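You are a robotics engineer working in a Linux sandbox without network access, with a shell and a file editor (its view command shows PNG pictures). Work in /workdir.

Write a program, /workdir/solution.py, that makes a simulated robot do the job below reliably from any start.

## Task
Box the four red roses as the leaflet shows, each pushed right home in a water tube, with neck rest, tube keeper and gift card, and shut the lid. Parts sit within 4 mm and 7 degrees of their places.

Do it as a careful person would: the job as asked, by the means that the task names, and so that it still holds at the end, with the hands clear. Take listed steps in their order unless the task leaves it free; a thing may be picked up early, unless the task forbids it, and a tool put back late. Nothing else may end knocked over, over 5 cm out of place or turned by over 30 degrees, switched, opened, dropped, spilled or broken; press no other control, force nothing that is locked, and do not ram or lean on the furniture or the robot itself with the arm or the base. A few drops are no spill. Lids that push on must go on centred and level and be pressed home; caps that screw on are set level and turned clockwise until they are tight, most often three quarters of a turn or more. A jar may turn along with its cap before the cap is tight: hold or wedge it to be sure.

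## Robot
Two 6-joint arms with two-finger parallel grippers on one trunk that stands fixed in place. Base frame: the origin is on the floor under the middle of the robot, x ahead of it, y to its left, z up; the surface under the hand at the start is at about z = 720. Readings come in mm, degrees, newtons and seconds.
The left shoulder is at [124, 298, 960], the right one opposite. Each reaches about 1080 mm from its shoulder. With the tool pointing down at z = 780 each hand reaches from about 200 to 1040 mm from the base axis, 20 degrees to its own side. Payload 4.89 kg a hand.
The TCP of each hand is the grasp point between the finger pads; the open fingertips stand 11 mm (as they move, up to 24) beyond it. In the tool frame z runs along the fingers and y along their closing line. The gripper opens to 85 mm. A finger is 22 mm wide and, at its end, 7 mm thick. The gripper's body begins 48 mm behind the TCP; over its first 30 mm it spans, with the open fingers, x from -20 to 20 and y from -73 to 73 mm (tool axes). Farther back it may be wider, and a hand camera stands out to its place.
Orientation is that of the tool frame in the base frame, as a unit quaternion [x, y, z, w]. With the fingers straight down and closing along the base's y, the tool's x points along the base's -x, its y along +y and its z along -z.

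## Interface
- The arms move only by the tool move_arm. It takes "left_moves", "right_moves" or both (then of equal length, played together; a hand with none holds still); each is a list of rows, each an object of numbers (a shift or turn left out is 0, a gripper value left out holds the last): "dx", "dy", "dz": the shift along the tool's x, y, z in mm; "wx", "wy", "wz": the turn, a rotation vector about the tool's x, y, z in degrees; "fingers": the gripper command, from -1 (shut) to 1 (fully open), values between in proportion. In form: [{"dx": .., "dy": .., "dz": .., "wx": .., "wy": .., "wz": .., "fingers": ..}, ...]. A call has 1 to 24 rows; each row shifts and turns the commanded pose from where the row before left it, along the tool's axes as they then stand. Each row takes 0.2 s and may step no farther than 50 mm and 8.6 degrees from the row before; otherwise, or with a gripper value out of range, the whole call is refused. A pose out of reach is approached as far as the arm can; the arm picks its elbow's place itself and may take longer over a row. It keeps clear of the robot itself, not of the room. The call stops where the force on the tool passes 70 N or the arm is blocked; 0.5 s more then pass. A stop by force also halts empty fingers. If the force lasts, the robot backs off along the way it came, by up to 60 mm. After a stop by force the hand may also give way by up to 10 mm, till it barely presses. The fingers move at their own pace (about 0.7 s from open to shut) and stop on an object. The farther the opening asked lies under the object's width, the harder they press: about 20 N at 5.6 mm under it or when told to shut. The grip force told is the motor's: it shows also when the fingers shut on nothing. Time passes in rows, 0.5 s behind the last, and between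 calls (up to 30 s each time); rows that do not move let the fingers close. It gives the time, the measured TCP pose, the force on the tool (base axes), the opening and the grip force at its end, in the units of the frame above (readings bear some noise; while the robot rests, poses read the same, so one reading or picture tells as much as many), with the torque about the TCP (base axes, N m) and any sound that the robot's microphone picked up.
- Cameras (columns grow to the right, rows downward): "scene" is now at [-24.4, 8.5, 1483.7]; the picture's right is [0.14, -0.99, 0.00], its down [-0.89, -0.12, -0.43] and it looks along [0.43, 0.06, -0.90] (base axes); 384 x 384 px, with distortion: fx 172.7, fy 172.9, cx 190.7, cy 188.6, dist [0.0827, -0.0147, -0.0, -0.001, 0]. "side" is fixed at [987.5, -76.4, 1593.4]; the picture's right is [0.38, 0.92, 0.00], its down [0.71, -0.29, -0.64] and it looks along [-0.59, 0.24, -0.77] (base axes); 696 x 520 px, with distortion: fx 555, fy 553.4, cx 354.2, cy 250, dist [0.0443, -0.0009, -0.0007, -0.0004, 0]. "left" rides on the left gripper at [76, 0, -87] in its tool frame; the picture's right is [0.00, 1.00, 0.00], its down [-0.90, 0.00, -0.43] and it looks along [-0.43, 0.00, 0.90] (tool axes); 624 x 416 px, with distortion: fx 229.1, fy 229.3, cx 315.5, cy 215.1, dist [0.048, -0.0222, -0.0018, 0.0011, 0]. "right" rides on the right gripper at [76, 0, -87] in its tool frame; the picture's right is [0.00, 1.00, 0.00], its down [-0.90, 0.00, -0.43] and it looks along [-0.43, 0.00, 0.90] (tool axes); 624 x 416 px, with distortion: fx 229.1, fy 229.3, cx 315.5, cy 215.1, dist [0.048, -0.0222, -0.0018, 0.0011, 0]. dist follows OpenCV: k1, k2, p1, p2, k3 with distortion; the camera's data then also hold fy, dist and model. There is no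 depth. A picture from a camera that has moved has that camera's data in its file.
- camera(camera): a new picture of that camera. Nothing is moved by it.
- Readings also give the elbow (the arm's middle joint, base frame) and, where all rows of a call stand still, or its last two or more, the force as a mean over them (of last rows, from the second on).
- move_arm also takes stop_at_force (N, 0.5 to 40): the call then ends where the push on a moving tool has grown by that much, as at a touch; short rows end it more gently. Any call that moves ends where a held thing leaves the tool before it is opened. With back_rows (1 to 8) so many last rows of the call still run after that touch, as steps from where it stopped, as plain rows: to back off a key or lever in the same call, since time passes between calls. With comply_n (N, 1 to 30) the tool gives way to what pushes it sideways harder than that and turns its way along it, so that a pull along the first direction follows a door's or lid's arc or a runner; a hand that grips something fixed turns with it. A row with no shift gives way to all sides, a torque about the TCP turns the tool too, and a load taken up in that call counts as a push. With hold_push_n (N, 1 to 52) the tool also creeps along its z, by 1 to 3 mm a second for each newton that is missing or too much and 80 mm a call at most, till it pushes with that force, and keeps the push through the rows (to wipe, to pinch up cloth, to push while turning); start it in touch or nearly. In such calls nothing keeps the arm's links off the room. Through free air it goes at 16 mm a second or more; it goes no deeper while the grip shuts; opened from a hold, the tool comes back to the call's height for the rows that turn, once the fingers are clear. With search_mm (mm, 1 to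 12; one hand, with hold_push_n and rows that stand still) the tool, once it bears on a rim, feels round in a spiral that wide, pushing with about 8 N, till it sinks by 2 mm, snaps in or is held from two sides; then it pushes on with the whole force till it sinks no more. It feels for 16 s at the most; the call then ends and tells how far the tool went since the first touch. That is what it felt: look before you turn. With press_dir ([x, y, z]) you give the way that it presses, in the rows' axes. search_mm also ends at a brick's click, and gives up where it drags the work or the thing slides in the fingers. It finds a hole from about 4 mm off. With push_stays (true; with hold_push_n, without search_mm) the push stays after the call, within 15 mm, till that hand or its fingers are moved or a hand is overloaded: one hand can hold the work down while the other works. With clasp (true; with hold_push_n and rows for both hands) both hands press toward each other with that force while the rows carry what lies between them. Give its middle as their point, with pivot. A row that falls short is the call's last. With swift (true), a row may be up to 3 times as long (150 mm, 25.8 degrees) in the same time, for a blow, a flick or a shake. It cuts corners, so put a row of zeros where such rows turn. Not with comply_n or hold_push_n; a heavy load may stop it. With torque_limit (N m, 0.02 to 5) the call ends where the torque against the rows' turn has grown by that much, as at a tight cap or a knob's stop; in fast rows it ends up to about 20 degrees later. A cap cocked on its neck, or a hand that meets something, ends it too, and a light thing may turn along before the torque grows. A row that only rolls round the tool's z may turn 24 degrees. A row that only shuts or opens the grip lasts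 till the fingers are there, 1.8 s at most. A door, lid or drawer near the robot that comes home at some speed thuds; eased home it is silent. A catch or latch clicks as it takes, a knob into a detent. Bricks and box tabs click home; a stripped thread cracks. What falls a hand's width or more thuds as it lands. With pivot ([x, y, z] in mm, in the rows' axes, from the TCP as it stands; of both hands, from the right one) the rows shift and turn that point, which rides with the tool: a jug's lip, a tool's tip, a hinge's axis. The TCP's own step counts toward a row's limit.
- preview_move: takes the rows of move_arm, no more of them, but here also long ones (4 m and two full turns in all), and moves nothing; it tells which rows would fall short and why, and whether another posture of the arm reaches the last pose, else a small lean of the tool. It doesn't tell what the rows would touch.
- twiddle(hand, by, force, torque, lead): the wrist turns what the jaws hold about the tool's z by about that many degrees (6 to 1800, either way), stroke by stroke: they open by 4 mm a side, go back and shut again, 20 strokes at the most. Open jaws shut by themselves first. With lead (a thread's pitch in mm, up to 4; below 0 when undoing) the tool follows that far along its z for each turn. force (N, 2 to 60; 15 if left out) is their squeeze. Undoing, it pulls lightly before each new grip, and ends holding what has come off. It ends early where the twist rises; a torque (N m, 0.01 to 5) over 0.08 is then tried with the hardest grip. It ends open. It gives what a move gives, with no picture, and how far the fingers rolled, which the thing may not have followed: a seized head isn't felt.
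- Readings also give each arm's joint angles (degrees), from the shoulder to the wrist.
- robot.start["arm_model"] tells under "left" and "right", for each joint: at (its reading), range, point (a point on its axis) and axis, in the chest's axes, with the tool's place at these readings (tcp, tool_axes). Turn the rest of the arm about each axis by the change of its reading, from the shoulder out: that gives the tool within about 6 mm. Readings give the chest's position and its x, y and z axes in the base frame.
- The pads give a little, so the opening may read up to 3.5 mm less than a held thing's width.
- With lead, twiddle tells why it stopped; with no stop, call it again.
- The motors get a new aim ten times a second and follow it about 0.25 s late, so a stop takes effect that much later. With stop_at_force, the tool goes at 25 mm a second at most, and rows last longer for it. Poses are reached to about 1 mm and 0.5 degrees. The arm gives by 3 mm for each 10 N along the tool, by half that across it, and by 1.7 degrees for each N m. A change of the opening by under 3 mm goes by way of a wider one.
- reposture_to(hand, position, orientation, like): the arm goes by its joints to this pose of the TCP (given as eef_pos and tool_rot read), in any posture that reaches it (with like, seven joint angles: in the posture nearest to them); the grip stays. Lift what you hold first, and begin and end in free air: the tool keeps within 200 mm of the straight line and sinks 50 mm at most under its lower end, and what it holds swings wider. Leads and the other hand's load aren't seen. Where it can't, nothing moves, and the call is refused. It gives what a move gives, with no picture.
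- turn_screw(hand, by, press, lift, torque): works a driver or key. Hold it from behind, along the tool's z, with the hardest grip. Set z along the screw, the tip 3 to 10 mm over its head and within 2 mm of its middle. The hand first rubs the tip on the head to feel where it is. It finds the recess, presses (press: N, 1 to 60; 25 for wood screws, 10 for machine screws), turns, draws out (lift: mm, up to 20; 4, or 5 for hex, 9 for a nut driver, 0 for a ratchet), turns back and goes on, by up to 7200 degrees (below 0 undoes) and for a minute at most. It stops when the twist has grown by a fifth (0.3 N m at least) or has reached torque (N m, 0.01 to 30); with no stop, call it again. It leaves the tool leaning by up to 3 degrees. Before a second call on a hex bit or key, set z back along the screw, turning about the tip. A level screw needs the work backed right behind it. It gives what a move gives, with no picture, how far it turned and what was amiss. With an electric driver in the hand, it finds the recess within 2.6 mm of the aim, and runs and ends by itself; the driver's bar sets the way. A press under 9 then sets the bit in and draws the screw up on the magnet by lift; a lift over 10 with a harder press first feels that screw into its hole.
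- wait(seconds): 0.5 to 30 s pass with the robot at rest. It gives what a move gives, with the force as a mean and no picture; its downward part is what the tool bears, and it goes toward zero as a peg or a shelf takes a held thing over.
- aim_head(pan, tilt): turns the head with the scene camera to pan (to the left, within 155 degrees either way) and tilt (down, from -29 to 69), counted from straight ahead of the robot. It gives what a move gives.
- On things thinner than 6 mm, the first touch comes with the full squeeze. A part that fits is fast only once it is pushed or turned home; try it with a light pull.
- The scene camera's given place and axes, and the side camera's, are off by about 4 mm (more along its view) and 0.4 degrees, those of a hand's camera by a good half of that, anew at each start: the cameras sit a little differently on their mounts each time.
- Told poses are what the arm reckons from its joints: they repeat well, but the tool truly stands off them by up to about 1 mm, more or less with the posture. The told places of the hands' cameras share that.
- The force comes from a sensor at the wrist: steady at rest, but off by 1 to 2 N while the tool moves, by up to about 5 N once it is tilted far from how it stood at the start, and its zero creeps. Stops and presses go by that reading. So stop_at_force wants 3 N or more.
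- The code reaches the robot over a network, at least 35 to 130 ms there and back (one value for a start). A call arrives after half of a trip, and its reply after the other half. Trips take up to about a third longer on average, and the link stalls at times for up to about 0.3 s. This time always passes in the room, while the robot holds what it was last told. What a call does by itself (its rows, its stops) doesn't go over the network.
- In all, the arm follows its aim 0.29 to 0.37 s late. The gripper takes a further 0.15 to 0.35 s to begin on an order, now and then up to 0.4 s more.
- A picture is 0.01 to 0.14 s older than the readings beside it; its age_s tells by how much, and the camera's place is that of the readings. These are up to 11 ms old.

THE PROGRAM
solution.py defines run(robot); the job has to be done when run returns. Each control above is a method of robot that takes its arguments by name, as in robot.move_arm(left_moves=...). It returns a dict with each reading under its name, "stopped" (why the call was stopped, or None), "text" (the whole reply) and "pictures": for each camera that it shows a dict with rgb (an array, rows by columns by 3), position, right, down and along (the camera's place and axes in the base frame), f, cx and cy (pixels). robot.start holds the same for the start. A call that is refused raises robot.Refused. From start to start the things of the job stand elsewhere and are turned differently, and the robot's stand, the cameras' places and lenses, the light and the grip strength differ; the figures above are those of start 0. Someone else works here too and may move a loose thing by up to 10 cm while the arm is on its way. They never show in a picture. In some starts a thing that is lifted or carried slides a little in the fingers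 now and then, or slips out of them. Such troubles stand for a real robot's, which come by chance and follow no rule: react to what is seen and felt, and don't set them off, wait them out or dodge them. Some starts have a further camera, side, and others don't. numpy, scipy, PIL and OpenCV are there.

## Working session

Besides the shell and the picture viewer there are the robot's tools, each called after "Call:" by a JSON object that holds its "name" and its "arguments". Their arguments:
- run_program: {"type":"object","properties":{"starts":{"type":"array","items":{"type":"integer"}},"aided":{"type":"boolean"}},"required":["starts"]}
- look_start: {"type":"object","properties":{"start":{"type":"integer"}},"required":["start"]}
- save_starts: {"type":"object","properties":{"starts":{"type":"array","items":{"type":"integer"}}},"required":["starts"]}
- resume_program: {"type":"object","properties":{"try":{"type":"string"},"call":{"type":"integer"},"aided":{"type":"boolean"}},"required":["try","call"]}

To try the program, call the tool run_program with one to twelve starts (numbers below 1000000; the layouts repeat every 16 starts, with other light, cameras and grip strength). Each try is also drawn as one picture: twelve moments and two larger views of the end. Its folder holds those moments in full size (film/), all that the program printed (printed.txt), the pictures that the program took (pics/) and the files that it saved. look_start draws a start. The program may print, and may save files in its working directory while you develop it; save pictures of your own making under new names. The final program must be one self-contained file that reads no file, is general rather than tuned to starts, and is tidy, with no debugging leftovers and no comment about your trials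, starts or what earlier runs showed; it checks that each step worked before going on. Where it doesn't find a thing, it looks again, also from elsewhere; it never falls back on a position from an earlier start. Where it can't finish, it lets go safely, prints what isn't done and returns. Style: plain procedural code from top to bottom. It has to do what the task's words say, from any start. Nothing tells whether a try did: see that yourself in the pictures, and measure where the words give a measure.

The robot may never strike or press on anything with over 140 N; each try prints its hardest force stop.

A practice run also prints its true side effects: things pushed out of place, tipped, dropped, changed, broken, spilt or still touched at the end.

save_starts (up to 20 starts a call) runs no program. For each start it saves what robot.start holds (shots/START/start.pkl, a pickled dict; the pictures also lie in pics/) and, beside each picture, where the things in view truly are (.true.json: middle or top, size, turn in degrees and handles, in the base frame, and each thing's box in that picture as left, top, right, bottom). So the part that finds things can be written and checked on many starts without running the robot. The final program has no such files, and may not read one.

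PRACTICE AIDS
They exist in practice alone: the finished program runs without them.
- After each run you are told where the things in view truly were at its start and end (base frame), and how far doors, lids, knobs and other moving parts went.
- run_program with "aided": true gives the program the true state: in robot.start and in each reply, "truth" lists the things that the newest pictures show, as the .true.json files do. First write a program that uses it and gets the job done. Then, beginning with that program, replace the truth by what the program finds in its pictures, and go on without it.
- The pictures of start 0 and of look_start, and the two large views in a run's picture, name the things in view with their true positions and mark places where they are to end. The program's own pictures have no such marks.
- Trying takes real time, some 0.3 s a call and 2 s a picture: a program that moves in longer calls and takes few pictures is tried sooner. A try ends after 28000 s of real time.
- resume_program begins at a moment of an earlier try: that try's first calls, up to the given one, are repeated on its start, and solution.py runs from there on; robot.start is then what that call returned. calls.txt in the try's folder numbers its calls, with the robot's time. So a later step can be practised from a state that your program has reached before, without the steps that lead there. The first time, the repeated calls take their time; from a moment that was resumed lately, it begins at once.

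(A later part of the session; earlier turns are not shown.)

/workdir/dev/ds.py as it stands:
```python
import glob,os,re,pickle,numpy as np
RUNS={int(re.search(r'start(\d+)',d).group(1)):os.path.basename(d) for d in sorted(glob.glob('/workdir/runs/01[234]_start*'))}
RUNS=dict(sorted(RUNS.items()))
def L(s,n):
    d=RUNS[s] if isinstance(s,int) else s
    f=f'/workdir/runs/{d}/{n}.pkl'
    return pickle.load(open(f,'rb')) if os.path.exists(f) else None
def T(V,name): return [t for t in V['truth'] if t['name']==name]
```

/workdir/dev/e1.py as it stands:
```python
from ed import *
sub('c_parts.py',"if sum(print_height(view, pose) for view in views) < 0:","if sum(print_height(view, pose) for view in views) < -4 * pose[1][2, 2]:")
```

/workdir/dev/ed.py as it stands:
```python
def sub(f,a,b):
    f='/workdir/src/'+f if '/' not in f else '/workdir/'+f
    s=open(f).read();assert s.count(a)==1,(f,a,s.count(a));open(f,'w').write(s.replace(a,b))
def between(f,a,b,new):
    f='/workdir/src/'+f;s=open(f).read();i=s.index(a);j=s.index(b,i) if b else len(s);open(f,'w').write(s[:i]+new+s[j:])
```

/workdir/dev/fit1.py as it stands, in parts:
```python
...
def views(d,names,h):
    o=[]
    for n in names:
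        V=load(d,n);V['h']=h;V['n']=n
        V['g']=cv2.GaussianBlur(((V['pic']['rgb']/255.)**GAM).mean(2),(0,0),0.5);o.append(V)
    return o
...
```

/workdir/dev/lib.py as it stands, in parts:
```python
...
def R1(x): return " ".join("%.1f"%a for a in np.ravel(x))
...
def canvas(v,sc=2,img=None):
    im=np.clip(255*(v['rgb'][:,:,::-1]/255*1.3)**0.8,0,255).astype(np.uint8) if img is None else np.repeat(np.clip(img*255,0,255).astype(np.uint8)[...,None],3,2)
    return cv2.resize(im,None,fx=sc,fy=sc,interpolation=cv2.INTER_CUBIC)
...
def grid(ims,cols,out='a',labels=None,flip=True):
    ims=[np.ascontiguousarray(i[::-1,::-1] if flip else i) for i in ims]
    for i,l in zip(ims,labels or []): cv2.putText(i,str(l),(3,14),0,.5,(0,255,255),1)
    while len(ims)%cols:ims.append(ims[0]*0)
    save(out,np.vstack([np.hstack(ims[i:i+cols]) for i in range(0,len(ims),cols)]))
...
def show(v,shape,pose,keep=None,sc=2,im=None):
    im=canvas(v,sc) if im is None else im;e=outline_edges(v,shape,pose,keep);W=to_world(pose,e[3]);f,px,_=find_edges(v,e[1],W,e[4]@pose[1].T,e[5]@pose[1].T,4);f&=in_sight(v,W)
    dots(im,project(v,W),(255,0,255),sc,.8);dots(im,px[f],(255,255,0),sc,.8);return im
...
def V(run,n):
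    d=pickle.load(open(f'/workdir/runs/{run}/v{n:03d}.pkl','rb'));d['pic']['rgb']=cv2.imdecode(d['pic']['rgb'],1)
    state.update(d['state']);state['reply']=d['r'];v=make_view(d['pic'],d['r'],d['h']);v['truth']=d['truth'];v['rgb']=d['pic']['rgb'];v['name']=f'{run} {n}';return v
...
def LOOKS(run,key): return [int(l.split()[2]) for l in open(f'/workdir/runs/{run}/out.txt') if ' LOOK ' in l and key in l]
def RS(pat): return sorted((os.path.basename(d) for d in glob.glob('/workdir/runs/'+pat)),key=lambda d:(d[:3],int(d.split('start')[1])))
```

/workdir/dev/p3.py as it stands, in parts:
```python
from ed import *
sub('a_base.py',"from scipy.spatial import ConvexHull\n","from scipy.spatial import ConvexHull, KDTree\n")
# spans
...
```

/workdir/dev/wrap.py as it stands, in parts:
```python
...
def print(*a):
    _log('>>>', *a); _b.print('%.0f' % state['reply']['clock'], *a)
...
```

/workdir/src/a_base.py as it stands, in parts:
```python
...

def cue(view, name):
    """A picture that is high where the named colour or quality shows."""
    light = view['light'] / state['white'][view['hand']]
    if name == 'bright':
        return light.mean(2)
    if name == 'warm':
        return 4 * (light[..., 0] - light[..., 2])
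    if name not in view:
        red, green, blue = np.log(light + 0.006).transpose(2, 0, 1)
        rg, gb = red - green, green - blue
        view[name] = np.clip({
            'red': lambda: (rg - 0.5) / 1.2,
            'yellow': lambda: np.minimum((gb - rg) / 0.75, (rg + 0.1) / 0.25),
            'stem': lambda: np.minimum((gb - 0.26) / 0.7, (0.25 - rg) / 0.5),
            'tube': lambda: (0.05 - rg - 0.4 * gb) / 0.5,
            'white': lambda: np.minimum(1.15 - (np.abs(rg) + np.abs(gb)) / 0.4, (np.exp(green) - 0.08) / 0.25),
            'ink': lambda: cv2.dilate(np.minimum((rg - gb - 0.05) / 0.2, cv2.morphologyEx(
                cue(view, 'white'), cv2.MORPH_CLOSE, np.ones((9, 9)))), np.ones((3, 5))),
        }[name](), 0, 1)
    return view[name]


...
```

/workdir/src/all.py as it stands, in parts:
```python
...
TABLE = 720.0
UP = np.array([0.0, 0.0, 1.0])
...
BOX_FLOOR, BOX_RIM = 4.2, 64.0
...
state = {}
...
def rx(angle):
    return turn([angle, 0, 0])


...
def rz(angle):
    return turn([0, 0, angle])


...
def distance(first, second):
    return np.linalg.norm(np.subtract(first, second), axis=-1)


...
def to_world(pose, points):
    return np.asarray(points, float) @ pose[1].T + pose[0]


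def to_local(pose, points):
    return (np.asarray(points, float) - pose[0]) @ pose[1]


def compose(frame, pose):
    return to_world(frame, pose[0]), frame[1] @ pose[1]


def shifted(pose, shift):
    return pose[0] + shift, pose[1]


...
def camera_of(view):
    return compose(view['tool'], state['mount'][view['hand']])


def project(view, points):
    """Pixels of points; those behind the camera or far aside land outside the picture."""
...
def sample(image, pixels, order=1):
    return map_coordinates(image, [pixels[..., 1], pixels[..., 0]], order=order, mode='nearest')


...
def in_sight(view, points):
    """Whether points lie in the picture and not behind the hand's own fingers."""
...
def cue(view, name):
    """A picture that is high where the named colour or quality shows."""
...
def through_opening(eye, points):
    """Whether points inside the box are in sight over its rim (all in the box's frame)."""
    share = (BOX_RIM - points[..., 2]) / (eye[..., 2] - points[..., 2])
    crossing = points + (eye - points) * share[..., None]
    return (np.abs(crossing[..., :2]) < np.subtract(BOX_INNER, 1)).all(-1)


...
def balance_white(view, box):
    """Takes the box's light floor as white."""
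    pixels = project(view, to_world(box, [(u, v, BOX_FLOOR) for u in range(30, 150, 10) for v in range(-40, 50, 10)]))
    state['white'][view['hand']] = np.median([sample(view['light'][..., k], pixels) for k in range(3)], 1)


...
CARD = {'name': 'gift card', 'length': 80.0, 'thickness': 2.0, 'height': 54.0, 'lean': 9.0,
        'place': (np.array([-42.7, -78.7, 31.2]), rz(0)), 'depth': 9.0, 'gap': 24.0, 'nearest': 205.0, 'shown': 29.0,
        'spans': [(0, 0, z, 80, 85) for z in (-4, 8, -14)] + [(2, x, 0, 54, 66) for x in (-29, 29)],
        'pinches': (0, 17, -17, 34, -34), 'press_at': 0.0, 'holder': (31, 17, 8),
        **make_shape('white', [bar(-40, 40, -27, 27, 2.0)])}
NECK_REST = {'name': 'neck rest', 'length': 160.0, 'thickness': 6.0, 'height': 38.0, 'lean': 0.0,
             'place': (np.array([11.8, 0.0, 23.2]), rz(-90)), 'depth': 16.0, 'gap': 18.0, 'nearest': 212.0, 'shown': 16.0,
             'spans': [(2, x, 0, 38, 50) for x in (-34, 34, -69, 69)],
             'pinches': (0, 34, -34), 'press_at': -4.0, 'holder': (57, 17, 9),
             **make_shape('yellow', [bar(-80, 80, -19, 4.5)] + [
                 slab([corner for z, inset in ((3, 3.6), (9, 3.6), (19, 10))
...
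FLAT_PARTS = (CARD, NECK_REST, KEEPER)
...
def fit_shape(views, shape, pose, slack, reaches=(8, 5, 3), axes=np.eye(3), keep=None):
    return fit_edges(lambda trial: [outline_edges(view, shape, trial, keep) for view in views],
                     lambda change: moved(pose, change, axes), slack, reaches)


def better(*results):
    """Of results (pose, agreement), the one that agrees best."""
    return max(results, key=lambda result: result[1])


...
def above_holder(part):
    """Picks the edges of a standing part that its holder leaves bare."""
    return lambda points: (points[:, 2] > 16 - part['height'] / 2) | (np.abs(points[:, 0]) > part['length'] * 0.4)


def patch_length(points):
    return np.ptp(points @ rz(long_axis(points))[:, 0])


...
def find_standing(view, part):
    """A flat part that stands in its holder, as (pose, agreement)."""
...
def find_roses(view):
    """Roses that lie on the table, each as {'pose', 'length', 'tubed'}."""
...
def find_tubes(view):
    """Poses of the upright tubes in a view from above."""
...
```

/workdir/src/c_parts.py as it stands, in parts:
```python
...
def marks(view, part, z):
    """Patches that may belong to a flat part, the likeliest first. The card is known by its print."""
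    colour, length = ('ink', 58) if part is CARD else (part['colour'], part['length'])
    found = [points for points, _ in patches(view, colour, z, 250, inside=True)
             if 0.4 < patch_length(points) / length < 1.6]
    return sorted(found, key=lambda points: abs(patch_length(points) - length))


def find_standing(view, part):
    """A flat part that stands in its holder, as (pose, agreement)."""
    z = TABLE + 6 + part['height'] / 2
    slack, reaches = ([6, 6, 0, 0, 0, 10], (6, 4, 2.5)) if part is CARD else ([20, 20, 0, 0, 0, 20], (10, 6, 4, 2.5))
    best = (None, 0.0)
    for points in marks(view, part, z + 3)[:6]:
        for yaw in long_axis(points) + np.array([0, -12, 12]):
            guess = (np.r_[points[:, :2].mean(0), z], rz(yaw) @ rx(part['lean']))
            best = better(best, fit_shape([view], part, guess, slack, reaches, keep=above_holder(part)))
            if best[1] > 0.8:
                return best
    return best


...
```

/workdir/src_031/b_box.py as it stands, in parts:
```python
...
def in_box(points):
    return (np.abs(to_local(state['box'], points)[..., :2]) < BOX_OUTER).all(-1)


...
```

View /workdir/pics/a.png

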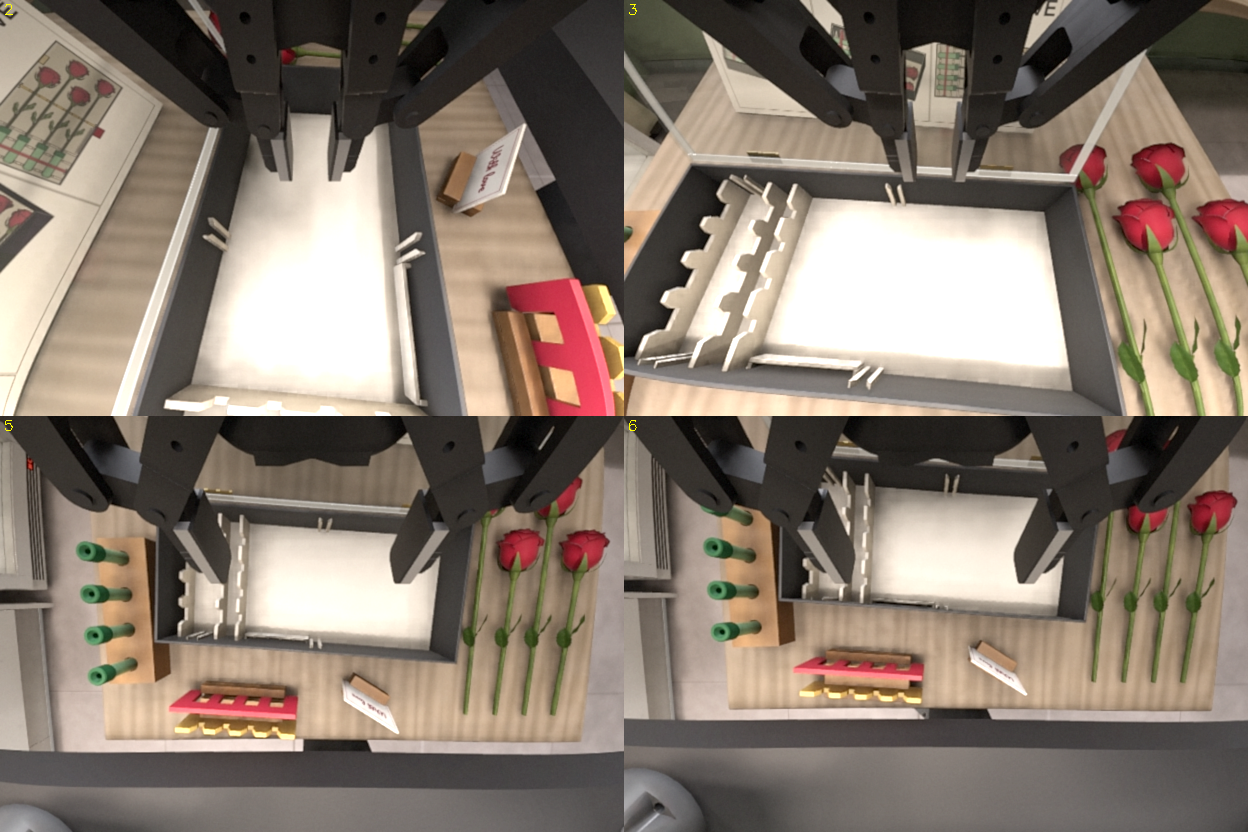

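```bash
cd /workdir/dev; cat > w1.py <<'E'
from lib import *
runs=RS('024_*')+RS('027_*')+RS('035_*')+RS('036_*')
def floor_samples(views,box):
    out=[]
    for view in views:
        pts=np.array([(u,v,BOX_FLOOR) for u in range(-80,175,8) for v in range(-66,76,8)],float)
        eye=to_local(box,camera_of(view)[0]);W=to_world(box,pts)
        ok=through_opening(eye,pts)&in_sight(view,W);px=project(view,W[ok])
        out.append(np.stack([sample(view['light'][...,k],px) for k in range(3)],-1))
    return out
for run in runs:
    ns=LOOKS(run,'find_box')[:4];n=LOOKS(run,'find_part')[0]
    vs=[V(run,k) for k in ns];v=V(run,n);w=state['white']['right']
    S=floor_samples(vs,state['box']);A=np.concatenate(S);g=A[A.max(1)<0.85]
    lg=np.log(g);rg,gb=np.median(lg[:,0]-lg[:,1]),np.median(lg[:,1]-lg[:,2])
    t=[t for t in v['truth'] if t['name']=='gift card']
    s='%s white %s rg %.2f gb %.2f | unclipped %3.0f%% rg %.2f gb %.2f | med %s'%(run,R1(w*100),np.log(w[0]/w[1]),np.log(w[1]/w[2]),100*len(g)/len(A),rg,gb,R1([100*np.median(x[:,1]) for x in S]))
    if t:
        pose=(np.array(t[0]['centre']),rz(t[0]['yaw'])@rx(9))
        P=to_world(pose,[(x,1,z) for x in range(-30,31,3) for z in (-10,-8,-6,18)]);px=project(v,P)
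        c=np.log(np.median([sample(v['light'][...,k],px) for k in range(3)],1))
        s+=' | card rg %.2f gb %.2f lev %.2f ; old rg %.2f gb %.2f'%(c[0]-c[1]-rg,c[1]-c[2]-gb,np.exp(c[1])/w[1],c[0]-c[1]-np.log(w[0]/w[1]),c[1]-c[2]-np.log(w[1]/w[2]))
    print(s)
E
python w1.py
```

```text
024_start19 white 68.8 56.7 43.2 rg 0.19 gb 0.27 | unclipped 100% rg 0.21 gb 0.29 | med 43.2 30.3 50.2 42.2 | card rg 0.04 gb 0.01 lev 0.48 ; old rg 0.06 gb 0.04
024_start20 white 43.8 38.9 33.8 rg 0.12 gb 0.14 | unclipped 100% rg 0.13 gb 0.16 | med 36.6 38.9 34.7 29.1 | card rg 0.01 gb 0.02 lev 1.04 ; old rg 0.02 gb 0.05
024_start21 white 53.2 49.7 44.5 rg 0.07 gb 0.11 | unclipped 100% rg 0.08 gb 0.12 | med 45.3 42.0 45.5 48.5 | card rg 0.06 gb 0.08 lev 0.27 ; old rg 0.08 gb 0.09
024_start23 white 64.4 57.3 46.5 rg 0.12 gb 0.21 | unclipped 100% rg 0.12 gb 0.22 | med 49.0 44.1 53.2 33.6 | card rg 0.05 gb 0.12 lev 0.21 ; old rg 0.05 gb 0.13
024_start24 white 87.2 84.3 68.5 rg 0.03 gb 0.21 | unclipped  76% rg 0.04 gb 0.23 | med 73.5 70.2 77.1 47.7 | card rg -0.05 gb -0.07 lev 1.01 ; old rg -0.04 gb -0.04
024_start25 white 41.5 38.6 32.2 rg 0.07 gb 0.18 | unclipped 100% rg 0.08 gb 0.19 | med 41.6 34.5 35.7 28.5 | card rg 0.03 gb 0.06 lev 1.16 ; old rg 0.05 gb 0.06
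024_start26 white 57.2 50.3 40.6 rg 0.13 gb 0.21 | unclipped 100% rg 0.15 gb 0.24 | med 43.4 45.1 44.7 43.1 | card rg -0.00 gb -0.03 lev 0.45 ; old rg 0.02 gb -0.00
024_start27 white 47.0 42.7 35.7 rg 0.09 gb 0.18 | unclipped 100% rg 0.10 gb 0.19 | med 39.3 37.1 36.7 28.7 | card rg -0.01 gb -0.01 lev 0.41 ; old rg -0.00 gb -0.00
024_start28 white 74.4 69.0 57.1 rg 0.08 gb 0.19 | unclipped  86% rg 0.09 gb 0.20 | med 67.3 65.0 65.5 48.3 | card rg 0.03 gb -0.00 lev 0.55 ; old rg 0.04 gb 0.01
024_start29 white 55.7 44.8 32.9 rg 0.22 gb 0.31 | unclipped 100% rg 0.23 gb 0.32 | med 35.0 32.9 40.8 34.2 | card rg -0.05 gb -0.09 lev 0.40 ; old rg -0.04 gb -0.08
024_start30 white 61.7 52.3 39.6 rg 0.16 gb 0.28 | unclipped 100% rg 0.17 gb 0.31 | med 43.6 35.0 47.1 37.9 | card rg -0.02 gb -0.00 lev 0.31 ; old rg -0.01 gb 0.03
024_start31 white 81.8 76.7 66.4 rg 0.06 gb 0.14 | unclipped  99% rg 0.07 gb 0.16 | med 67.7 58.0 69.7 44.0 | card rg -0.04 gb -0.03 lev 0.75 ; old rg -0.03 gb -0.01
027_start32 white 52.8 50.2 44.5 rg 0.05 gb 0.12 | unclipped 100% rg 0.06 gb 0.12 | med 40.7 44.8 47.4 48.2 | card rg -0.00 gb -0.03 lev 1.34 ; old rg 0.01 gb -0.03
027_start33 white 54.3 45.6 34.1 rg 0.18 gb 0.29 | unclipped 100% rg 0.19 gb 0.31 | med 51.1 37.6 40.9 30.1 | card rg -0.02 gb -0.06 lev 0.69 ; old rg -0.01 gb -0.04
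027_start34 white 74.6 70.5 59.8 rg 0.06 gb 0.16 | unclipped 100% rg 0.06 gb 0.18 | med 55.9 48.1 61.8 37.8 | card rg -0.06 gb -0.07 lev 0.58 ; old rg -0.05 gb -0.06
027_start35 white 50.3 44.7 38.0 rg 0.12 gb 0.16 | unclipped 100% rg 0.12 gb 0.18 | med 37.5 35.8 39.5 32.8 | card rg 0.03 gb 0.01 lev 0.81 ; old rg 0.03 gb 0.02
027_start36 white 43.8 39.7 31.4 rg 0.10 gb 0.23 | unclipped 100% rg 0.10 gb 0.25 | med 36.7 23.1 37.2 31.2 | card rg 0.01 gb -0.02 lev 1.36 ; old rg 0.02 gb -0.00
027_start37 white 99.4 99.3 91.2 rg 0.00 gb 0.09 | unclipped  42% rg 0.07 gb 0.17 | med 85.4 85.0 93.2 72.2 | card rg -0.01 gb -0.08 lev 0.39 ; old rg 0.06 gb 0.00
027_start38 white 40.2 35.5 31.3 rg 0.12 gb 0.13 | unclipped 100% rg 0.13 gb 0.12 | med 39.1 36.1 32.7 21.4 | card rg 0.02 gb 0.05 lev 0.38 ; old rg 0.03 gb 0.05
027_start39 white 47.5 45.4 38.3 rg 0.04 gb 0.17 | unclipped 100% rg 0.05 gb 0.17 | med 40.9 42.7 41.2 25.7 | card rg 0.00 gb -0.04 lev 0.50 ; old rg 0.01 gb -0.04
027_start40 white 99.1 83.6 62.9 rg 0.17 gb 0.28 | unclipped  39% rg 0.26 gb 0.34 | med 79.2 63.3 77.4 62.6 | card rg -0.05 gb -0.07 lev 0.77 ; old rg 0.04 gb -0.01
027_start41 white 42.6 38.2 32.6 rg 0.11 gb 0.16 | unclipped 100% rg 0.11 gb 0.16 | med 31.1 33.2 34.8 27.6 | card rg 0.01 gb 0.04 lev 0.30 ; old rg 0.01 gb 0.04
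027_start42 white 92.6 81.6 69.3 rg 0.13 gb 0.16 | unclipped  62% rg 0.15 gb 0.20 | med 74.3 59.1 74.2 65.7 | card rg 0.05 gb 0.05 lev 0.45 ; old rg 0.07 gb 0.09
027_start43 white 70.1 65.1 55.9 rg 0.07 gb 0.15 | unclipped  99% rg 0.08 gb 0.17 | med 56.0 59.3 58.7 45.3 | card rg -0.04 gb -0.02 lev 0.73 ; old rg -0.03 gb -0.00
035_start56 white 56.0 57.3 53.9 rg -0.02 gb 0.06 | unclipped 100% rg -0.01 gb 0.07 | med 50.4 50.7 51.4 41.1 | card rg -0.04 gb -0.06 lev 1.07 ; old rg -0.03 gb -0.06
035_start57 white 56.2 48.2 39.0 rg 0.15 gb 0.21 | unclipped 100% rg 0.16 gb 0.21 | med 36.6 33.6 46.1 31.9 | card rg -0.03 gb -0.06 lev 1.25 ; old rg -0.03 gb -0.06
035_start58 white 47.5 37.8 29.6 rg 0.23 gb 0.24 | unclipped 100% rg 0.24 gb 0.26 | med 26.6 35.6 34.1 33.7 | card rg 0.01 gb -0.01 lev 0.74 ; old rg 0.02 gb 0.00
035_start59 white 39.8 34.4 25.8 rg 0.15 gb 0.29 | unclipped 100% rg 0.16 gb 0.29 | med 29.7 31.1 28.9 25.6 | card rg 0.01 gb -0.01 lev 1.18 ; old rg 0.03 gb -0.01
035_start60 white 54.7 51.9 42.0 rg 0.05 gb 0.21 | unclipped 100% rg 0.06 gb 0.22 | med 58.3 41.1 47.8 35.6 | card rg 0.04 gb 0.05 lev 0.49 ; old rg 0.05 gb 0.05
035_start61 white 42.9 42.2 35.4 rg 0.02 gb 0.17 | unclipped 100% rg 0.01 gb 0.18 | med 40.1 33.1 38.8 28.8 | card rg -0.03 gb -0.08 lev 0.97 ; old rg -0.03 gb -0.07
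035_start62 white 50.3 47.8 43.9 rg 0.05 gb 0.09 | unclipped 100% rg 0.05 gb 0.09 | med 39.6 37.9 41.1 34.4 | card rg 0.03 gb 0.05 lev 0.23 ; old rg 0.04 gb 0.06
035_start63 white 40.8 37.4 34.3 rg 0.09 gb 0.09 | unclipped 100% rg 0.10 gb 0.09 | med 45.0 46.8 33.2 31.4 | card rg -0.03 gb -0.06 lev 1.31 ; old rg -0.02 gb -0.05
035_start64 white 64.9 54.9 47.7 rg 0.17 gb 0.14 | unclipped  86% rg 0.18 gb 0.15 | med 70.1 45.3 49.1 44.5 | card rg -0.01 gb -0.01 lev 1.35 ; old rg 0.01 gb 0.00
035_start65 white 58.5 49.3 40.0 rg 0.17 gb 0.21 | unclipped 100% rg 0.18 gb 0.22 | med 41.0 31.4 44.4 31.9 | card rg 0.05 gb -0.02 lev 0.34 ; old rg 0.06 gb -0.01
035_start66 white 67.4 63.6 52.8 rg 0.06 gb 0.19 | unclipped  99% rg 0.07 gb 0.21 | med 51.4 53.4 59.8 47.3 | card rg -0.06 gb -0.10 lev 0.81 ; old rg -0.05 gb -0.08
035_start67 white 98.6 93.4 75.7 rg 0.05 gb 0.21 | unclipped  58% rg 0.08 gb 0.24 | med 81.6 62.6 87.5 62.9 | card rg -0.02 gb -0.02 lev 0.56 ; old rg 0.01 gb 0.01
036_start1068 white 99.6 99.2 83.2 rg 0.00 gb 0.18 | unclipped  74% rg 0.17 gb 0.21 | med 55.6 53.6 89.3 49.0 | card rg -0.04 gb -0.12 lev 0.35 ; old rg 0.12 gb -0.09
036_start2069 white 51.9 46.9 40.6 rg 0.10 gb 0.14 | unclipped 100% rg 0.11 gb 0.16 | med 37.9 38.4 42.8 28.0 | card rg -0.01 gb -0.02 lev 0.47 ; old rg -0.00 gb -0.01
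036_start3070 white 68.9 64.9 60.8 rg 0.06 gb 0.07 | unclipped 100% rg 0.06 gb 0.07 | med 45.1 41.1 57.1 26.8 | card rg -0.01 gb -0.00 lev 0.46 ; old rg -0.01 gb 0.01
036_start4071 white 53.2 46.1 35.8 rg 0.14 gb 0.25 | unclipped 100% rg 0.16 gb 0.27 | med 39.8 41.6 39.7 34.9 | card rg -0.02 gb -0.04 lev 1.30 ; old rg -0.00 gb -0.02
036_start5072 white 63.0 57.0 50.9 rg 0.10 gb 0.11 | unclipped 100% rg 0.11 gb 0.13 | med 54.7 41.0 49.6 35.2 | card rg 0.00 gb 0.00 lev 0.98 ; old rg 0.01 gb 0.01
036_start6073 white 53.9 41.7 33.1 rg 0.26 gb 0.23 | unclipped 100% rg 0.27 gb 0.25 | med 29.2 23.3 36.1 25.1 | card rg -0.04 gb -0.06 lev 1.47 ; old rg -0.03 gb -0.04
036_start7074 white 56.9 51.8 43.7 rg 0.09 gb 0.17 | unclipped 100% rg 0.10 gb 0.18 | med 41.2 41.3 48.2 38.8 | card rg -0.00 gb -0.03 lev 0.61 ; old rg 0.01 gb -0.02
036_start8075 white 54.1 44.6 33.9 rg 0.19 gb 0.27 | unclipped 100% rg 0.20 gb 0.30 | med 39.9 37.3 37.9 31.7 | card rg 0.05 gb -0.02 lev 1.22 ; old rg 0.05 gb 0.01
036_start9076 white 52.5 44.8 34.4 rg 0.16 gb 0.26 | unclipped 100% rg 0.17 gb 0.27 | med 45.1 37.4 37.4 41.5 | card rg -0.16 gb -0.14 lev 2.22 ; old rg -0.15 gb -0.12
036_start10077 white 58.9 57.0 49.8 rg 0.03 gb 0.13 | unclipped 100% rg 0.03 gb 0.14 | med 52.8 44.3 52.4 42.8 | card rg -0.04 gb -0.10 lev 0.45 ; old rg -0.05 gb -0.10
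036_start11078 white 53.6 50.3 44.0 rg 0.06 gb 0.14 | unclipped 100% rg 0.07 gb 0.14 | med 52.4 48.6 47.0 41.8 | card rg -0.01 gb -0.03 lev 0.44 ; old rg -0.00 gb -0.03
036_start12079 white 81.6 72.4 59.1 rg 0.12 gb 0.20 | unclipped  85% rg 0.14 gb 0.24 | med 66.4 57.3 67.6 42.2 | card rg -0.08 gb -0.12 lev 1.23 ; old rg -0.06 gb -0.07
```

```bash
cd /workdir/dev; grep -n "balance_white" -r ../src/[a-z]_*.py; cat > w2.py <<'E'
from lib import *
import sys
from multiprocessing import Pool
runs=RS('024_*')+RS('027_*')+RS('035_*')+RS('036_*')
VAR=[(1,1,1),(1.5,1.4,1.2),(2.0,1.8,1.6),(0.55,0.6,0.7)]
def vary(v,g):
    v={k:x for k,x in v.items() if k in('hand','tool','gap','focal','centre','dist','truth','rgb')}
    rgb=np.round(255*np.clip((v['rgb']/255.)**2.2*g,0,1)**(1/2.2)).astype(np.uint8);v['rgb']=rgb
    v['light']=cv2.GaussianBlur((rgb.astype(np.float32)/255)**2.2,(0,0),0.6);return v
def tr(v,name): return [t for t in v['truth'] if t['name']==name]
def sect(run,name,key):
    on=False
    for l in open(f'../runs/{run}/out.txt'):
        if '=====' in l: on=name in l
        if on and ' LOOK ' in l and key in l: return int(l.split()[2])
def one(run):
    out=[]
    for g in VAR:
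        g=np.array(g)
        if g[0]>1.2:
            V(run,5)
            if state['white']['right'].max()*g[0]>1.6: out.append(None);continue
        vs=[vary(V(run,k),g) for k in LOOKS(run,'find_box')[:4]];V(run,5)
        try: balance_white(vs[1:],state['box'])
        except Exception: balance_white(vs[2],state['box'])
        w=state['white']['right'].copy();res={}
        def get(name,key):
            n=sect(run,name,key)
            if n is None: return None
            v=vary(V(run,n),g);state['white']['right']=w;return v
        for part in FLAT_PARTS:
            v=get(part['name'],'find_part')
            if v and tr(v,part['name']):
                p,q=find_standing(v,part);e=distance(p[0],tr(v,part['name'])[0]['centre']) if p else 99
                res[part['name'][-4:]]=q if e<5 else -q
            v=get(part['name'],'near_place')
            if v and run!='036_start1068':
                place=compose(state['box'],part['place'])
                p,q=better(*(fit_shape([v],part,shifted(place,r*UP),[2,2,6,0,4,1],(10,6,3),place[1],lambda P:P[:,2]>part['height']/2-part['shown']) for r in (0,12,24)))
                t=tr(v,part['name'])
                if t and distance(t[0]['centre'],place[0])<25: res['in'+part['name'][-4:]]=q if distance(p[0],t[0]['centre'])<3 else -q
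        v=get('gift card','pinch_standing')
        if v and run!='036_start1068' and tr(v,'gift card'):
            t=tr(v,'gift card')[0];p0=(np.array(t['centre'])+(2,1,0),rz(t['yaw'])@rx(9));p,q=fit_shape([v],CARD,p0,[4,4,0,0,0,4],(8,5,3,2),keep=above_holder(CARD));res['pinch']=q if abs(to_local(p,t['centre'])[1])<2 else -q
        if len(sys.argv)>1:
            v=get('rose 1','find_rose')
            if v: res['roses']=len(find_roses(v))/4
            v=get('rose 1','find_tube')
            if v: res['tubes']=len(find_tubes(v))/4
        out.append(res)
    return out
if __name__=='__main__':
    R=Pool(2).map(one,runs)
    for i,g in enumerate(VAR):
        print('--',g,sum(r[i] is not None for r in R))
        for k in ('card','pinch','incard','rest','inrest','eper','ineper','roses','tubes'):
            x=[(r[i][k],run[9:]) for r,run in zip(R,runs) if r[i] and k in r[i]]
            if x: print('%7s n=%d med %.2f low:'%(k,len(x),np.median([a for a,_ in x])),' '.join('%.2f(%s)'%a for a in sorted(x)[:7]))
E
time OMP_NUM_THREADS=1 python w2.py all
```

```text
../src/b_box.py:89:def balance_white(view, box):
../src/d_arm.py:178:            balance_white(sides[1], state['box'])
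-- (1, 1, 1) 48
   card n=48 med 0.96 low: -0.68(42) -0.43(1068) -0.40(63) -0.00(26) 0.67(58) 0.68(34) 0.79(62)
  pinch n=47 med 0.97 low: 0.85(65) 0.90(23) 0.92(30) 0.92(9076) 0.93(62) 0.94(57) 0.94(19)
 incard n=22 med 1.00 low: -0.96(3070) 0.92(6073) 0.98(9076) 0.98(2069) 1.00(10077) 1.00(11078) 1.00(12079)
   rest n=46 med 0.93 low: 0.84(28) 0.84(21) 0.85(62) 0.85(34) 0.86(30) 0.86(3070) 0.86(42)
 inrest n=22 med 0.95 low: 0.86(56) 0.92(12079) 0.92(65) 0.93(10077) 0.93(7074) 0.94(4071) 0.94(2069)
   eper n=45 med 0.97 low: 0.92(65) 0.92(6073) 0.93(5072) 0.93(20) 0.93(36) 0.94(25) 0.94(57)
 ineper n=22 med 0.89 low: 0.68(56) 0.68(9076) 0.76(59) 0.80(64) 0.86(10077) 0.86(57) 0.86(61)
  roses n=46 med 1.00 low: 1.00(10077) 1.00(11078) 1.00(12079) 1.00(19) 1.00(20) 1.00(2069) 1.00(21)
  tubes n=46 med 1.00 low: 0.75(20) 0.75(36) 0.75(9076) 1.00(10077) 1.00(11078) 1.00(12079) 1.00(19)
-- (1.5, 1.4, 1.2) 48
   card n=48 med 0.90 low: -0.49(28) -0.49(12079) -0.45(34) -0.38(9076) -0.34(42) -0.00(1068) -0.00(24)
  pinch n=47 med 0.97 low: 0.21(42) 0.51(67) 0.76(37) 0.85(65) 0.86(40) 0.88(9076) 0.90(23)
 incard n=22 med 1.00 low: -1.00(9076) -0.96(3070) -0.96(67) -0.75(6073) 0.84(57) 0.98(2069) 1.00(10077)
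   rest n=46 med 0.94 low: -0.56(20) -0.53(28) 0.83(21) 0.83(42) 0.84(62) 0.85(34) 0.86(30)
 inrest n=22 med 0.95 low: 0.87(56) 0.90(12079) 0.91(7074) 0.92(65) 0.93(66) 0.93(60) 0.94(4071)
   eper n=45 med 0.97 low: 0.90(6073) 0.92(65) 0.92(25) 0.93(20) 0.93(36) 0.94(5072) 0.94(57)
 ineper n=22 med 0.87 low: 0.69(56) 0.73(9076) 0.77(59) 0.82(12079) 0.82(64) 0.85(10077) 0.86(57)
  roses n=46 med 1.00 low: 0.00(40) 1.00(10077) 1.00(11078) 1.00(12079) 1.00(19) 1.00(20) 1.00(2069)
  tubes n=46 med 1.00 low: 0.75(20) 0.75(36) 0.75(9076) 1.00(10077) 1.00(11078) 1.00(12079) 1.00(19)
-- (2.0, 1.8, 1.6) 40
   card n=40 med 0.83 low: -0.50(19) -0.50(26) -0.46(64) -0.40(23) -0.40(57) -0.36(30) -0.36(7074)
  pinch n=40 med 0.97 low: 0.51(23) 0.76(19) 0.76(3070) 0.81(28) 0.85(65) 0.89(34) 0.90(66)
 incard n=20 med 1.00 low: -1.00(9076) -0.94(3070) -0.78(6073) 0.94(57) 0.94(5072) 0.96(4071) 1.00(10077)
   rest n=40 med 0.90 low: -0.59(33) -0.56(32) -0.55(60) -0.53(65) -0.45(19) -0.40(23) -0.38(5072)
 inrest n=20 med 0.95 low: 0.86(56) 0.91(60) 0.91(65) 0.91(7074) 0.93(5072) 0.94(66) 0.94(3070)
   eper n=39 med 0.97 low: 0.90(9076) 0.90(6073) 0.90(57) 0.91(25) 0.92(65) 0.93(5072) 0.93(4071)
 ineper n=20 med 0.89 low: 0.69(56) 0.76(66) 0.79(59) 0.82(10077) 0.82(5072) 0.82(64) 0.83(3070)
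  roses n=40 med 1.00 low: 0.25(19) 1.00(10077) 1.00(11078) 1.00(20) 1.00(2069) 1.00(21) 1.00(23)
  tubes n=40 med 1.00 low: 0.75(20) 0.75(36) 0.75(9076) 1.00(10077) 1.00(11078) 1.00(19) 1.00(2069)
-- (0.55, 0.6, 0.7) 48
   card n=48 med 0.94 low: -0.68(42) -0.65(26) -0.50(43) -0.43(63) -0.39(1068) 0.68(58) 0.69(34)
  pinch n=47 med 0.97 low: 0.85(65) 0.92(23) 0.92(9076) 0.93(30) 0.93(62) 0.94(57) 0.94(19)
 incard n=22 med 1.00 low: -0.96(3070) 0.92(6073) 0.98(9076) 0.98(2069) 1.00(10077) 1.00(11078) 1.00(12079)
   rest n=46 med 0.94 low: -0.56(20) 0.83(28) 0.84(62) 0.85(34) 0.86(30) 0.86(3070) 0.87(66)
 inrest n=22 med 0.95 low: 0.90(56) 0.93(10077) 0.93(2069) 0.93(3070) 0.93(65) 0.94(57) 0.94(7074)
   eper n=45 med 0.97 low: 0.92(65) 0.92(6073) 0.92(20) 0.93(25) 0.94(5072) 0.94(31) 0.94(36)
 ineper n=22 med 0.89 low: 0.68(56) 0.69(9076) 0.75(59) 0.86(10077) 0.86(57) 0.86(64) 0.87(5072)
  roses n=46 med 1.00 low: 1.00(10077) 1.00(11078) 1.00(12079) 1.00(19) 1.00(20) 1.00(2069) 1.00(21)
  tubes n=46 med 1.00 low: 0.75(20) 0.75(36) 0.75(9076) 1.00(10077) 1.00(11078) 1.00(12079) 1.00(19)
real	5m58.255s
user	10m48.736s
sys	0m12.578s
```

```bash
cd /workdir/dev; cat > w3.py <<'E'
from w2 import *
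ims=[];lab=[]
for run in ('027_start42','035_start63','024_start26','036_start1068','035_start58','027_start34'):
    n=sect(run,'gift card','find_part');v=V(run,n);t=tr(v,'gift card')[0];c=project(v,np.array(t['centre'])).astype(int)
    x0,y0=np.clip(c-(70,50),0,(624-140,416-100))
    for img in (None,cue(v,'white'),cue(v,'ink')):
        ims.append(canvas(v,2,img)[2*y0:2*y0+200,2*x0:2*x0+280]);lab.append(run[9:])
grid(ims,6,labels=lab)
E
python w3.py
```

```text
(no output)
```

View /workdir/pics/a.png

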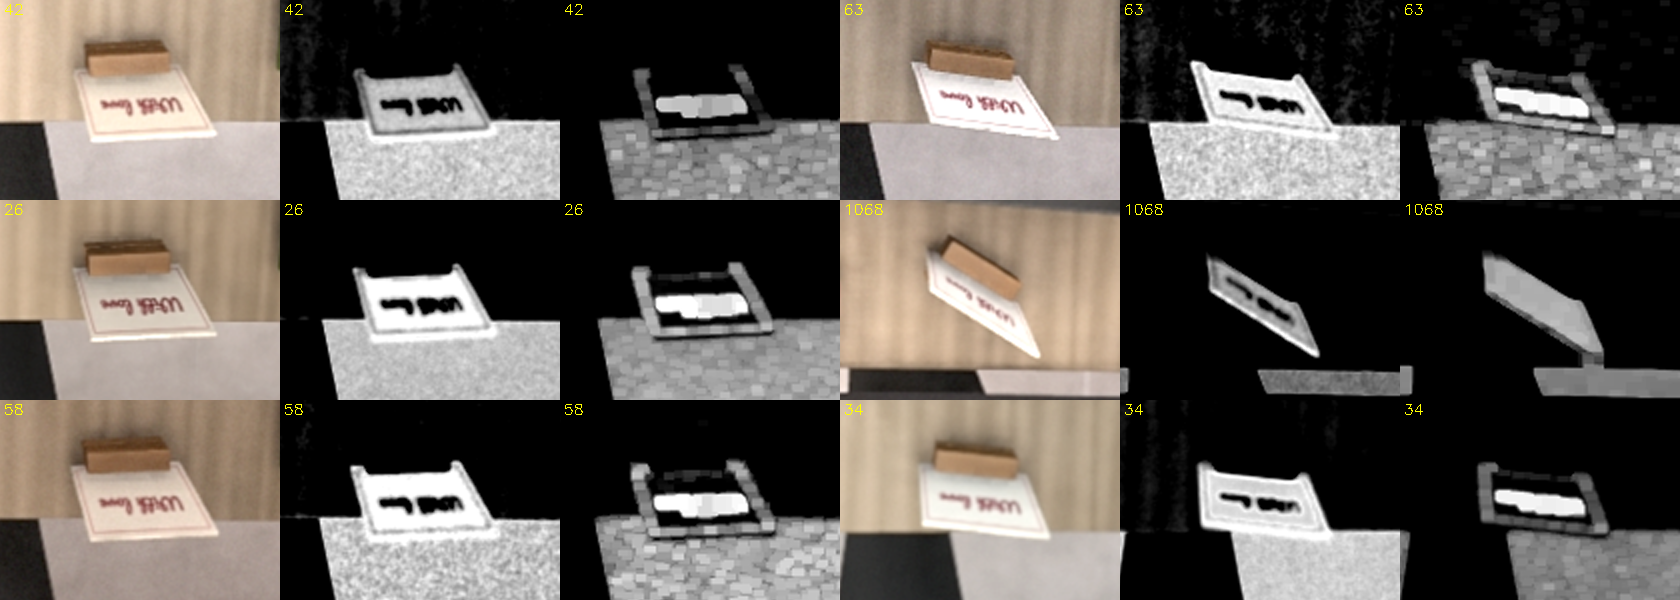

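```bash
cd /workdir/dev; python - <<'E'
from ed import *
sub('a_base.py', '''    light = view['light'] / state['white'][view['hand']]
''', '''    white = state['white'][view['hand']]
    light = np.minimum(view['light'] / white, 1 / white.max())
''')
sub('a_base.py', '''            'white': lambda: np.minimum(1.15 - (np.abs(rg) + np.abs(gb)) / 0.4, (np.exp(green) - 0.08) / 0.25),
            'ink': lambda: cv2.dilate(np.minimum((rg - gb - 0.05) / 0.2, cv2.morphologyEx(
                cue(view, 'white'), cv2.MORPH_CLOSE, np.ones((9, 9)))), np.ones((3, 5))),
''', '''            'white': lambda: np.minimum(1.2 - (np.abs(rg) + np.abs(gb)) / 0.4, (np.exp(green) - 0.07) / 0.2),
            'ink': lambda: printed(rg - gb, cue(view, 'white')),
''')
sub('a_base.py', '''def cue(view, name):
''', '''def printed(pinkness, paper):
    """Where small gaps in white paper are pinker than the paper around them."""
    weight = np.clip(paper, 1e-3, 1) ** 2
    around = cv2.GaussianBlur(pinkness * weight, (0, 0), 5) / cv2.GaussianBlur(weight, (0, 0), 5)
    sheet = cv2.morphologyEx(paper, cv2.MORPH_CLOSE, np.ones((9, 9)))
    return cv2.dilate(np.minimum((pinkness - around - 0.03) / 0.2, sheet), np.ones((3, 5)))


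def cue(view, name):
''')
between('b_box.py','def balance_white',None,'''def balance_white(views, box):
    """Takes the box's light floor as white, going by the spots that are not overexposed."""
    floor, spots = np.array([(u, v, BOX_FLOOR) for u in range(-80, 175, 8) for v in range(-66, 76, 8)]), []
    for view in views:
        points = to_world(box, floor[through_opening(to_local(box, camera_of(view)[0]), floor)])
        pixels = project(view, points[in_sight(view, points)])
        spots.append(np.stack([sample(view['light'][..., k], pixels) for k in range(3)], -1))
    spots = np.concatenate(spots)
    plain = spots[spots.max(1) <= max(0.85, np.percentile(spots.max(1), 5))] + 1e-3
    state['white'][views[0]['hand']] = np.median(plain / plain[:, 1:2], 0) * 1.25 * np.median(spots[:, 1])
''')
sub('d_arm.py',"balance_white(sides[1], state['box'])","balance_white(sides, state['box'])")
sub('c_parts.py',"""    for points in marks(view, part, z + 3)[:6]:
""","""    for points in [points for points in marks(view, part, z + 3) if not in_box(points.mean(0))][:6]:
""")
E
sed -i 's/^VAR=.*/VAR=[(1,1,1),(1.45,1.35,1.15)]/' w2.py; time OMP_NUM_THREADS=1 python w2.py all
```

```text
-- (1, 1, 1) 48
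   card n=48 med 0.93 low: -0.69(42) -0.62(26) -0.00(43) 0.61(63) 0.64(58) 0.67(34) 0.71(7074)
  pinch n=47 med 0.96 low: 0.88(65) 0.92(4071) 0.92(9076) 0.93(5072) 0.93(59) 0.93(62) 0.94(57)
 incard n=22 med 1.00 low: 0.98(9076) 0.98(3070) 0.98(6073) 1.00(10077) 1.00(11078) 1.00(12079) 1.00(2069)
   rest n=46 med 0.93 low: -0.54(65) 0.83(21) 0.84(28) 0.85(62) 0.86(30) 0.86(3070) 0.86(34)
 inrest n=22 med 0.95 low: 0.86(56) 0.91(12079) 0.91(65) 0.92(3070) 0.93(10077) 0.93(7074) 0.94(4071)
   eper n=45 med 0.97 low: 0.91(6073) 0.92(65) 0.93(5072) 0.93(25) 0.93(36) 0.94(31) 0.94(20)
 ineper n=22 med 0.88 low: 0.69(56) 0.70(9076) 0.77(3070) 0.77(59) 0.82(6073) 0.86(10077) 0.86(57)
  roses n=46 med 1.00 low: 1.00(10077) 1.00(11078) 1.00(12079) 1.00(19) 1.00(20) 1.00(2069) 1.00(21)
  tubes n=46 med 1.00 low: 0.75(20) 0.75(36) 0.75(9076) 1.00(10077) 1.00(11078) 1.00(12079) 1.00(19)
-- (1.45, 1.35, 1.15) 48
   card n=48 med 0.94 low: -0.62(26) 0.58(63) 0.65(58) 0.69(7074) 0.71(34) 0.79(42) 0.81(65)
  pinch n=47 med 0.97 low: 0.88(65) 0.90(9076) 0.93(28) 0.93(4071) 0.93(5072) 0.93(62) 0.94(57)
 incard n=22 med 1.00 low: 0.98(9076) 0.98(3070) 0.98(6073) 1.00(10077) 1.00(11078) 1.00(12079) 1.00(2069)
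   rest n=46 med 0.94 low: -0.56(20) -0.53(65) 0.83(21) 0.85(30) 0.85(62) 0.85(42) 0.86(3070)
 inrest n=22 med 0.95 low: 0.87(56) 0.88(12079) 0.91(7074) 0.92(3070) 0.92(60) 0.92(65) 0.94(10077)
   eper n=45 med 0.97 low: 0.90(6073) 0.92(25) 0.92(63) 0.92(65) 0.93(5072) 0.94(57) 0.94(12079)
 ineper n=22 med 0.88 low: 0.69(56) 0.73(9076) 0.77(59) 0.79(3070) 0.82(6073) 0.83(64) 0.86(10077)
  roses n=46 med 1.00 low: 1.00(10077) 1.00(11078) 1.00(12079) 1.00(19) 1.00(20) 1.00(2069) 1.00(21)
  tubes n=46 med 1.00 low: 0.75(20) 0.75(36) 0.75(9076) 1.00(10077) 1.00(11078) 1.00(12079) 1.00(19)
real	2m43.279s
user	4m55.712s
sys	0m7.191s
```

```bash
cd /workdir/dev; cat > w3.py <<'E'
from w2 import *
ims=[];lab=[]
for run,part in (('027_start42',CARD),('024_start26',CARD),('027_start43',CARD),('035_start63',CARD),('035_start65',NECK_REST),('024_start20',NECK_REST)):
    vs=[V(run,k) for k in LOOKS(run,'find_box')[:4]];V(run,5);balance_white(vs[1:],state['box']);w=state['white']['right'].copy()
    n=sect(run,part['name'],'find_part');v=V(run,n);state['white']['right']=w
    t=tr(v,part['name'])[0];c=project(v,np.array(t['centre'])).astype(int)
    x0,y0=np.clip(c-(70,50),0,(624-140,416-100))
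    p,q=find_standing(v,part)
    z=TABLE+9+part['height']/2
    print(run,'q %.2f'%q,'err',R1(err(p,t)) if p else None,'true',t['centre'],[(R1(m.mean(0)[:2]),int(patch_length(m))) for m in marks(v,part,z)])
    for k,img in enumerate((None,cue(v,part['colour']),cue(v,'ink'))):
        im=canvas(v,2,img)
        if k==0 and p: show(v,part,p,above_holder(part),2,im)
        ims.append(im[2*y0:2*y0+200,2*x0:2*x0+280]);lab.append(run[9:])
grid(ims,6,labels=lab)
E
python w3.py
```

```text
027_start42 q 0.69 err -2.3 6.1 0.0 -0.5 true [314.0, -95.0, 753.0] [('311.4 -97.3', 62)]
024_start26 q 0.62 err -2.2 6.3 0.0 -1.0 true [314.0, -95.0, 753.0] [('311.4 -97.0', 62), ('731.0 -75.1', 38)]
027_start43 q 0.00 err None true [339.0, -116.0, 753.0] []
035_start63 q 0.61 err 0.0 0.1 0.0 0.2 true [312.0, -94.0, 753.0] [('310.6 -95.9', 62)]
035_start65 q 0.54 err -34.2 0.6 0.0 0.5 true [205.0, 29.0, 745.0] [('193.3 67.6', 108)]
024_start20 q 0.97 err 0.0 0.7 0.0 0.1 true [337.0, 3.0, 745.0] [('335.0 9.2', 169)]
```

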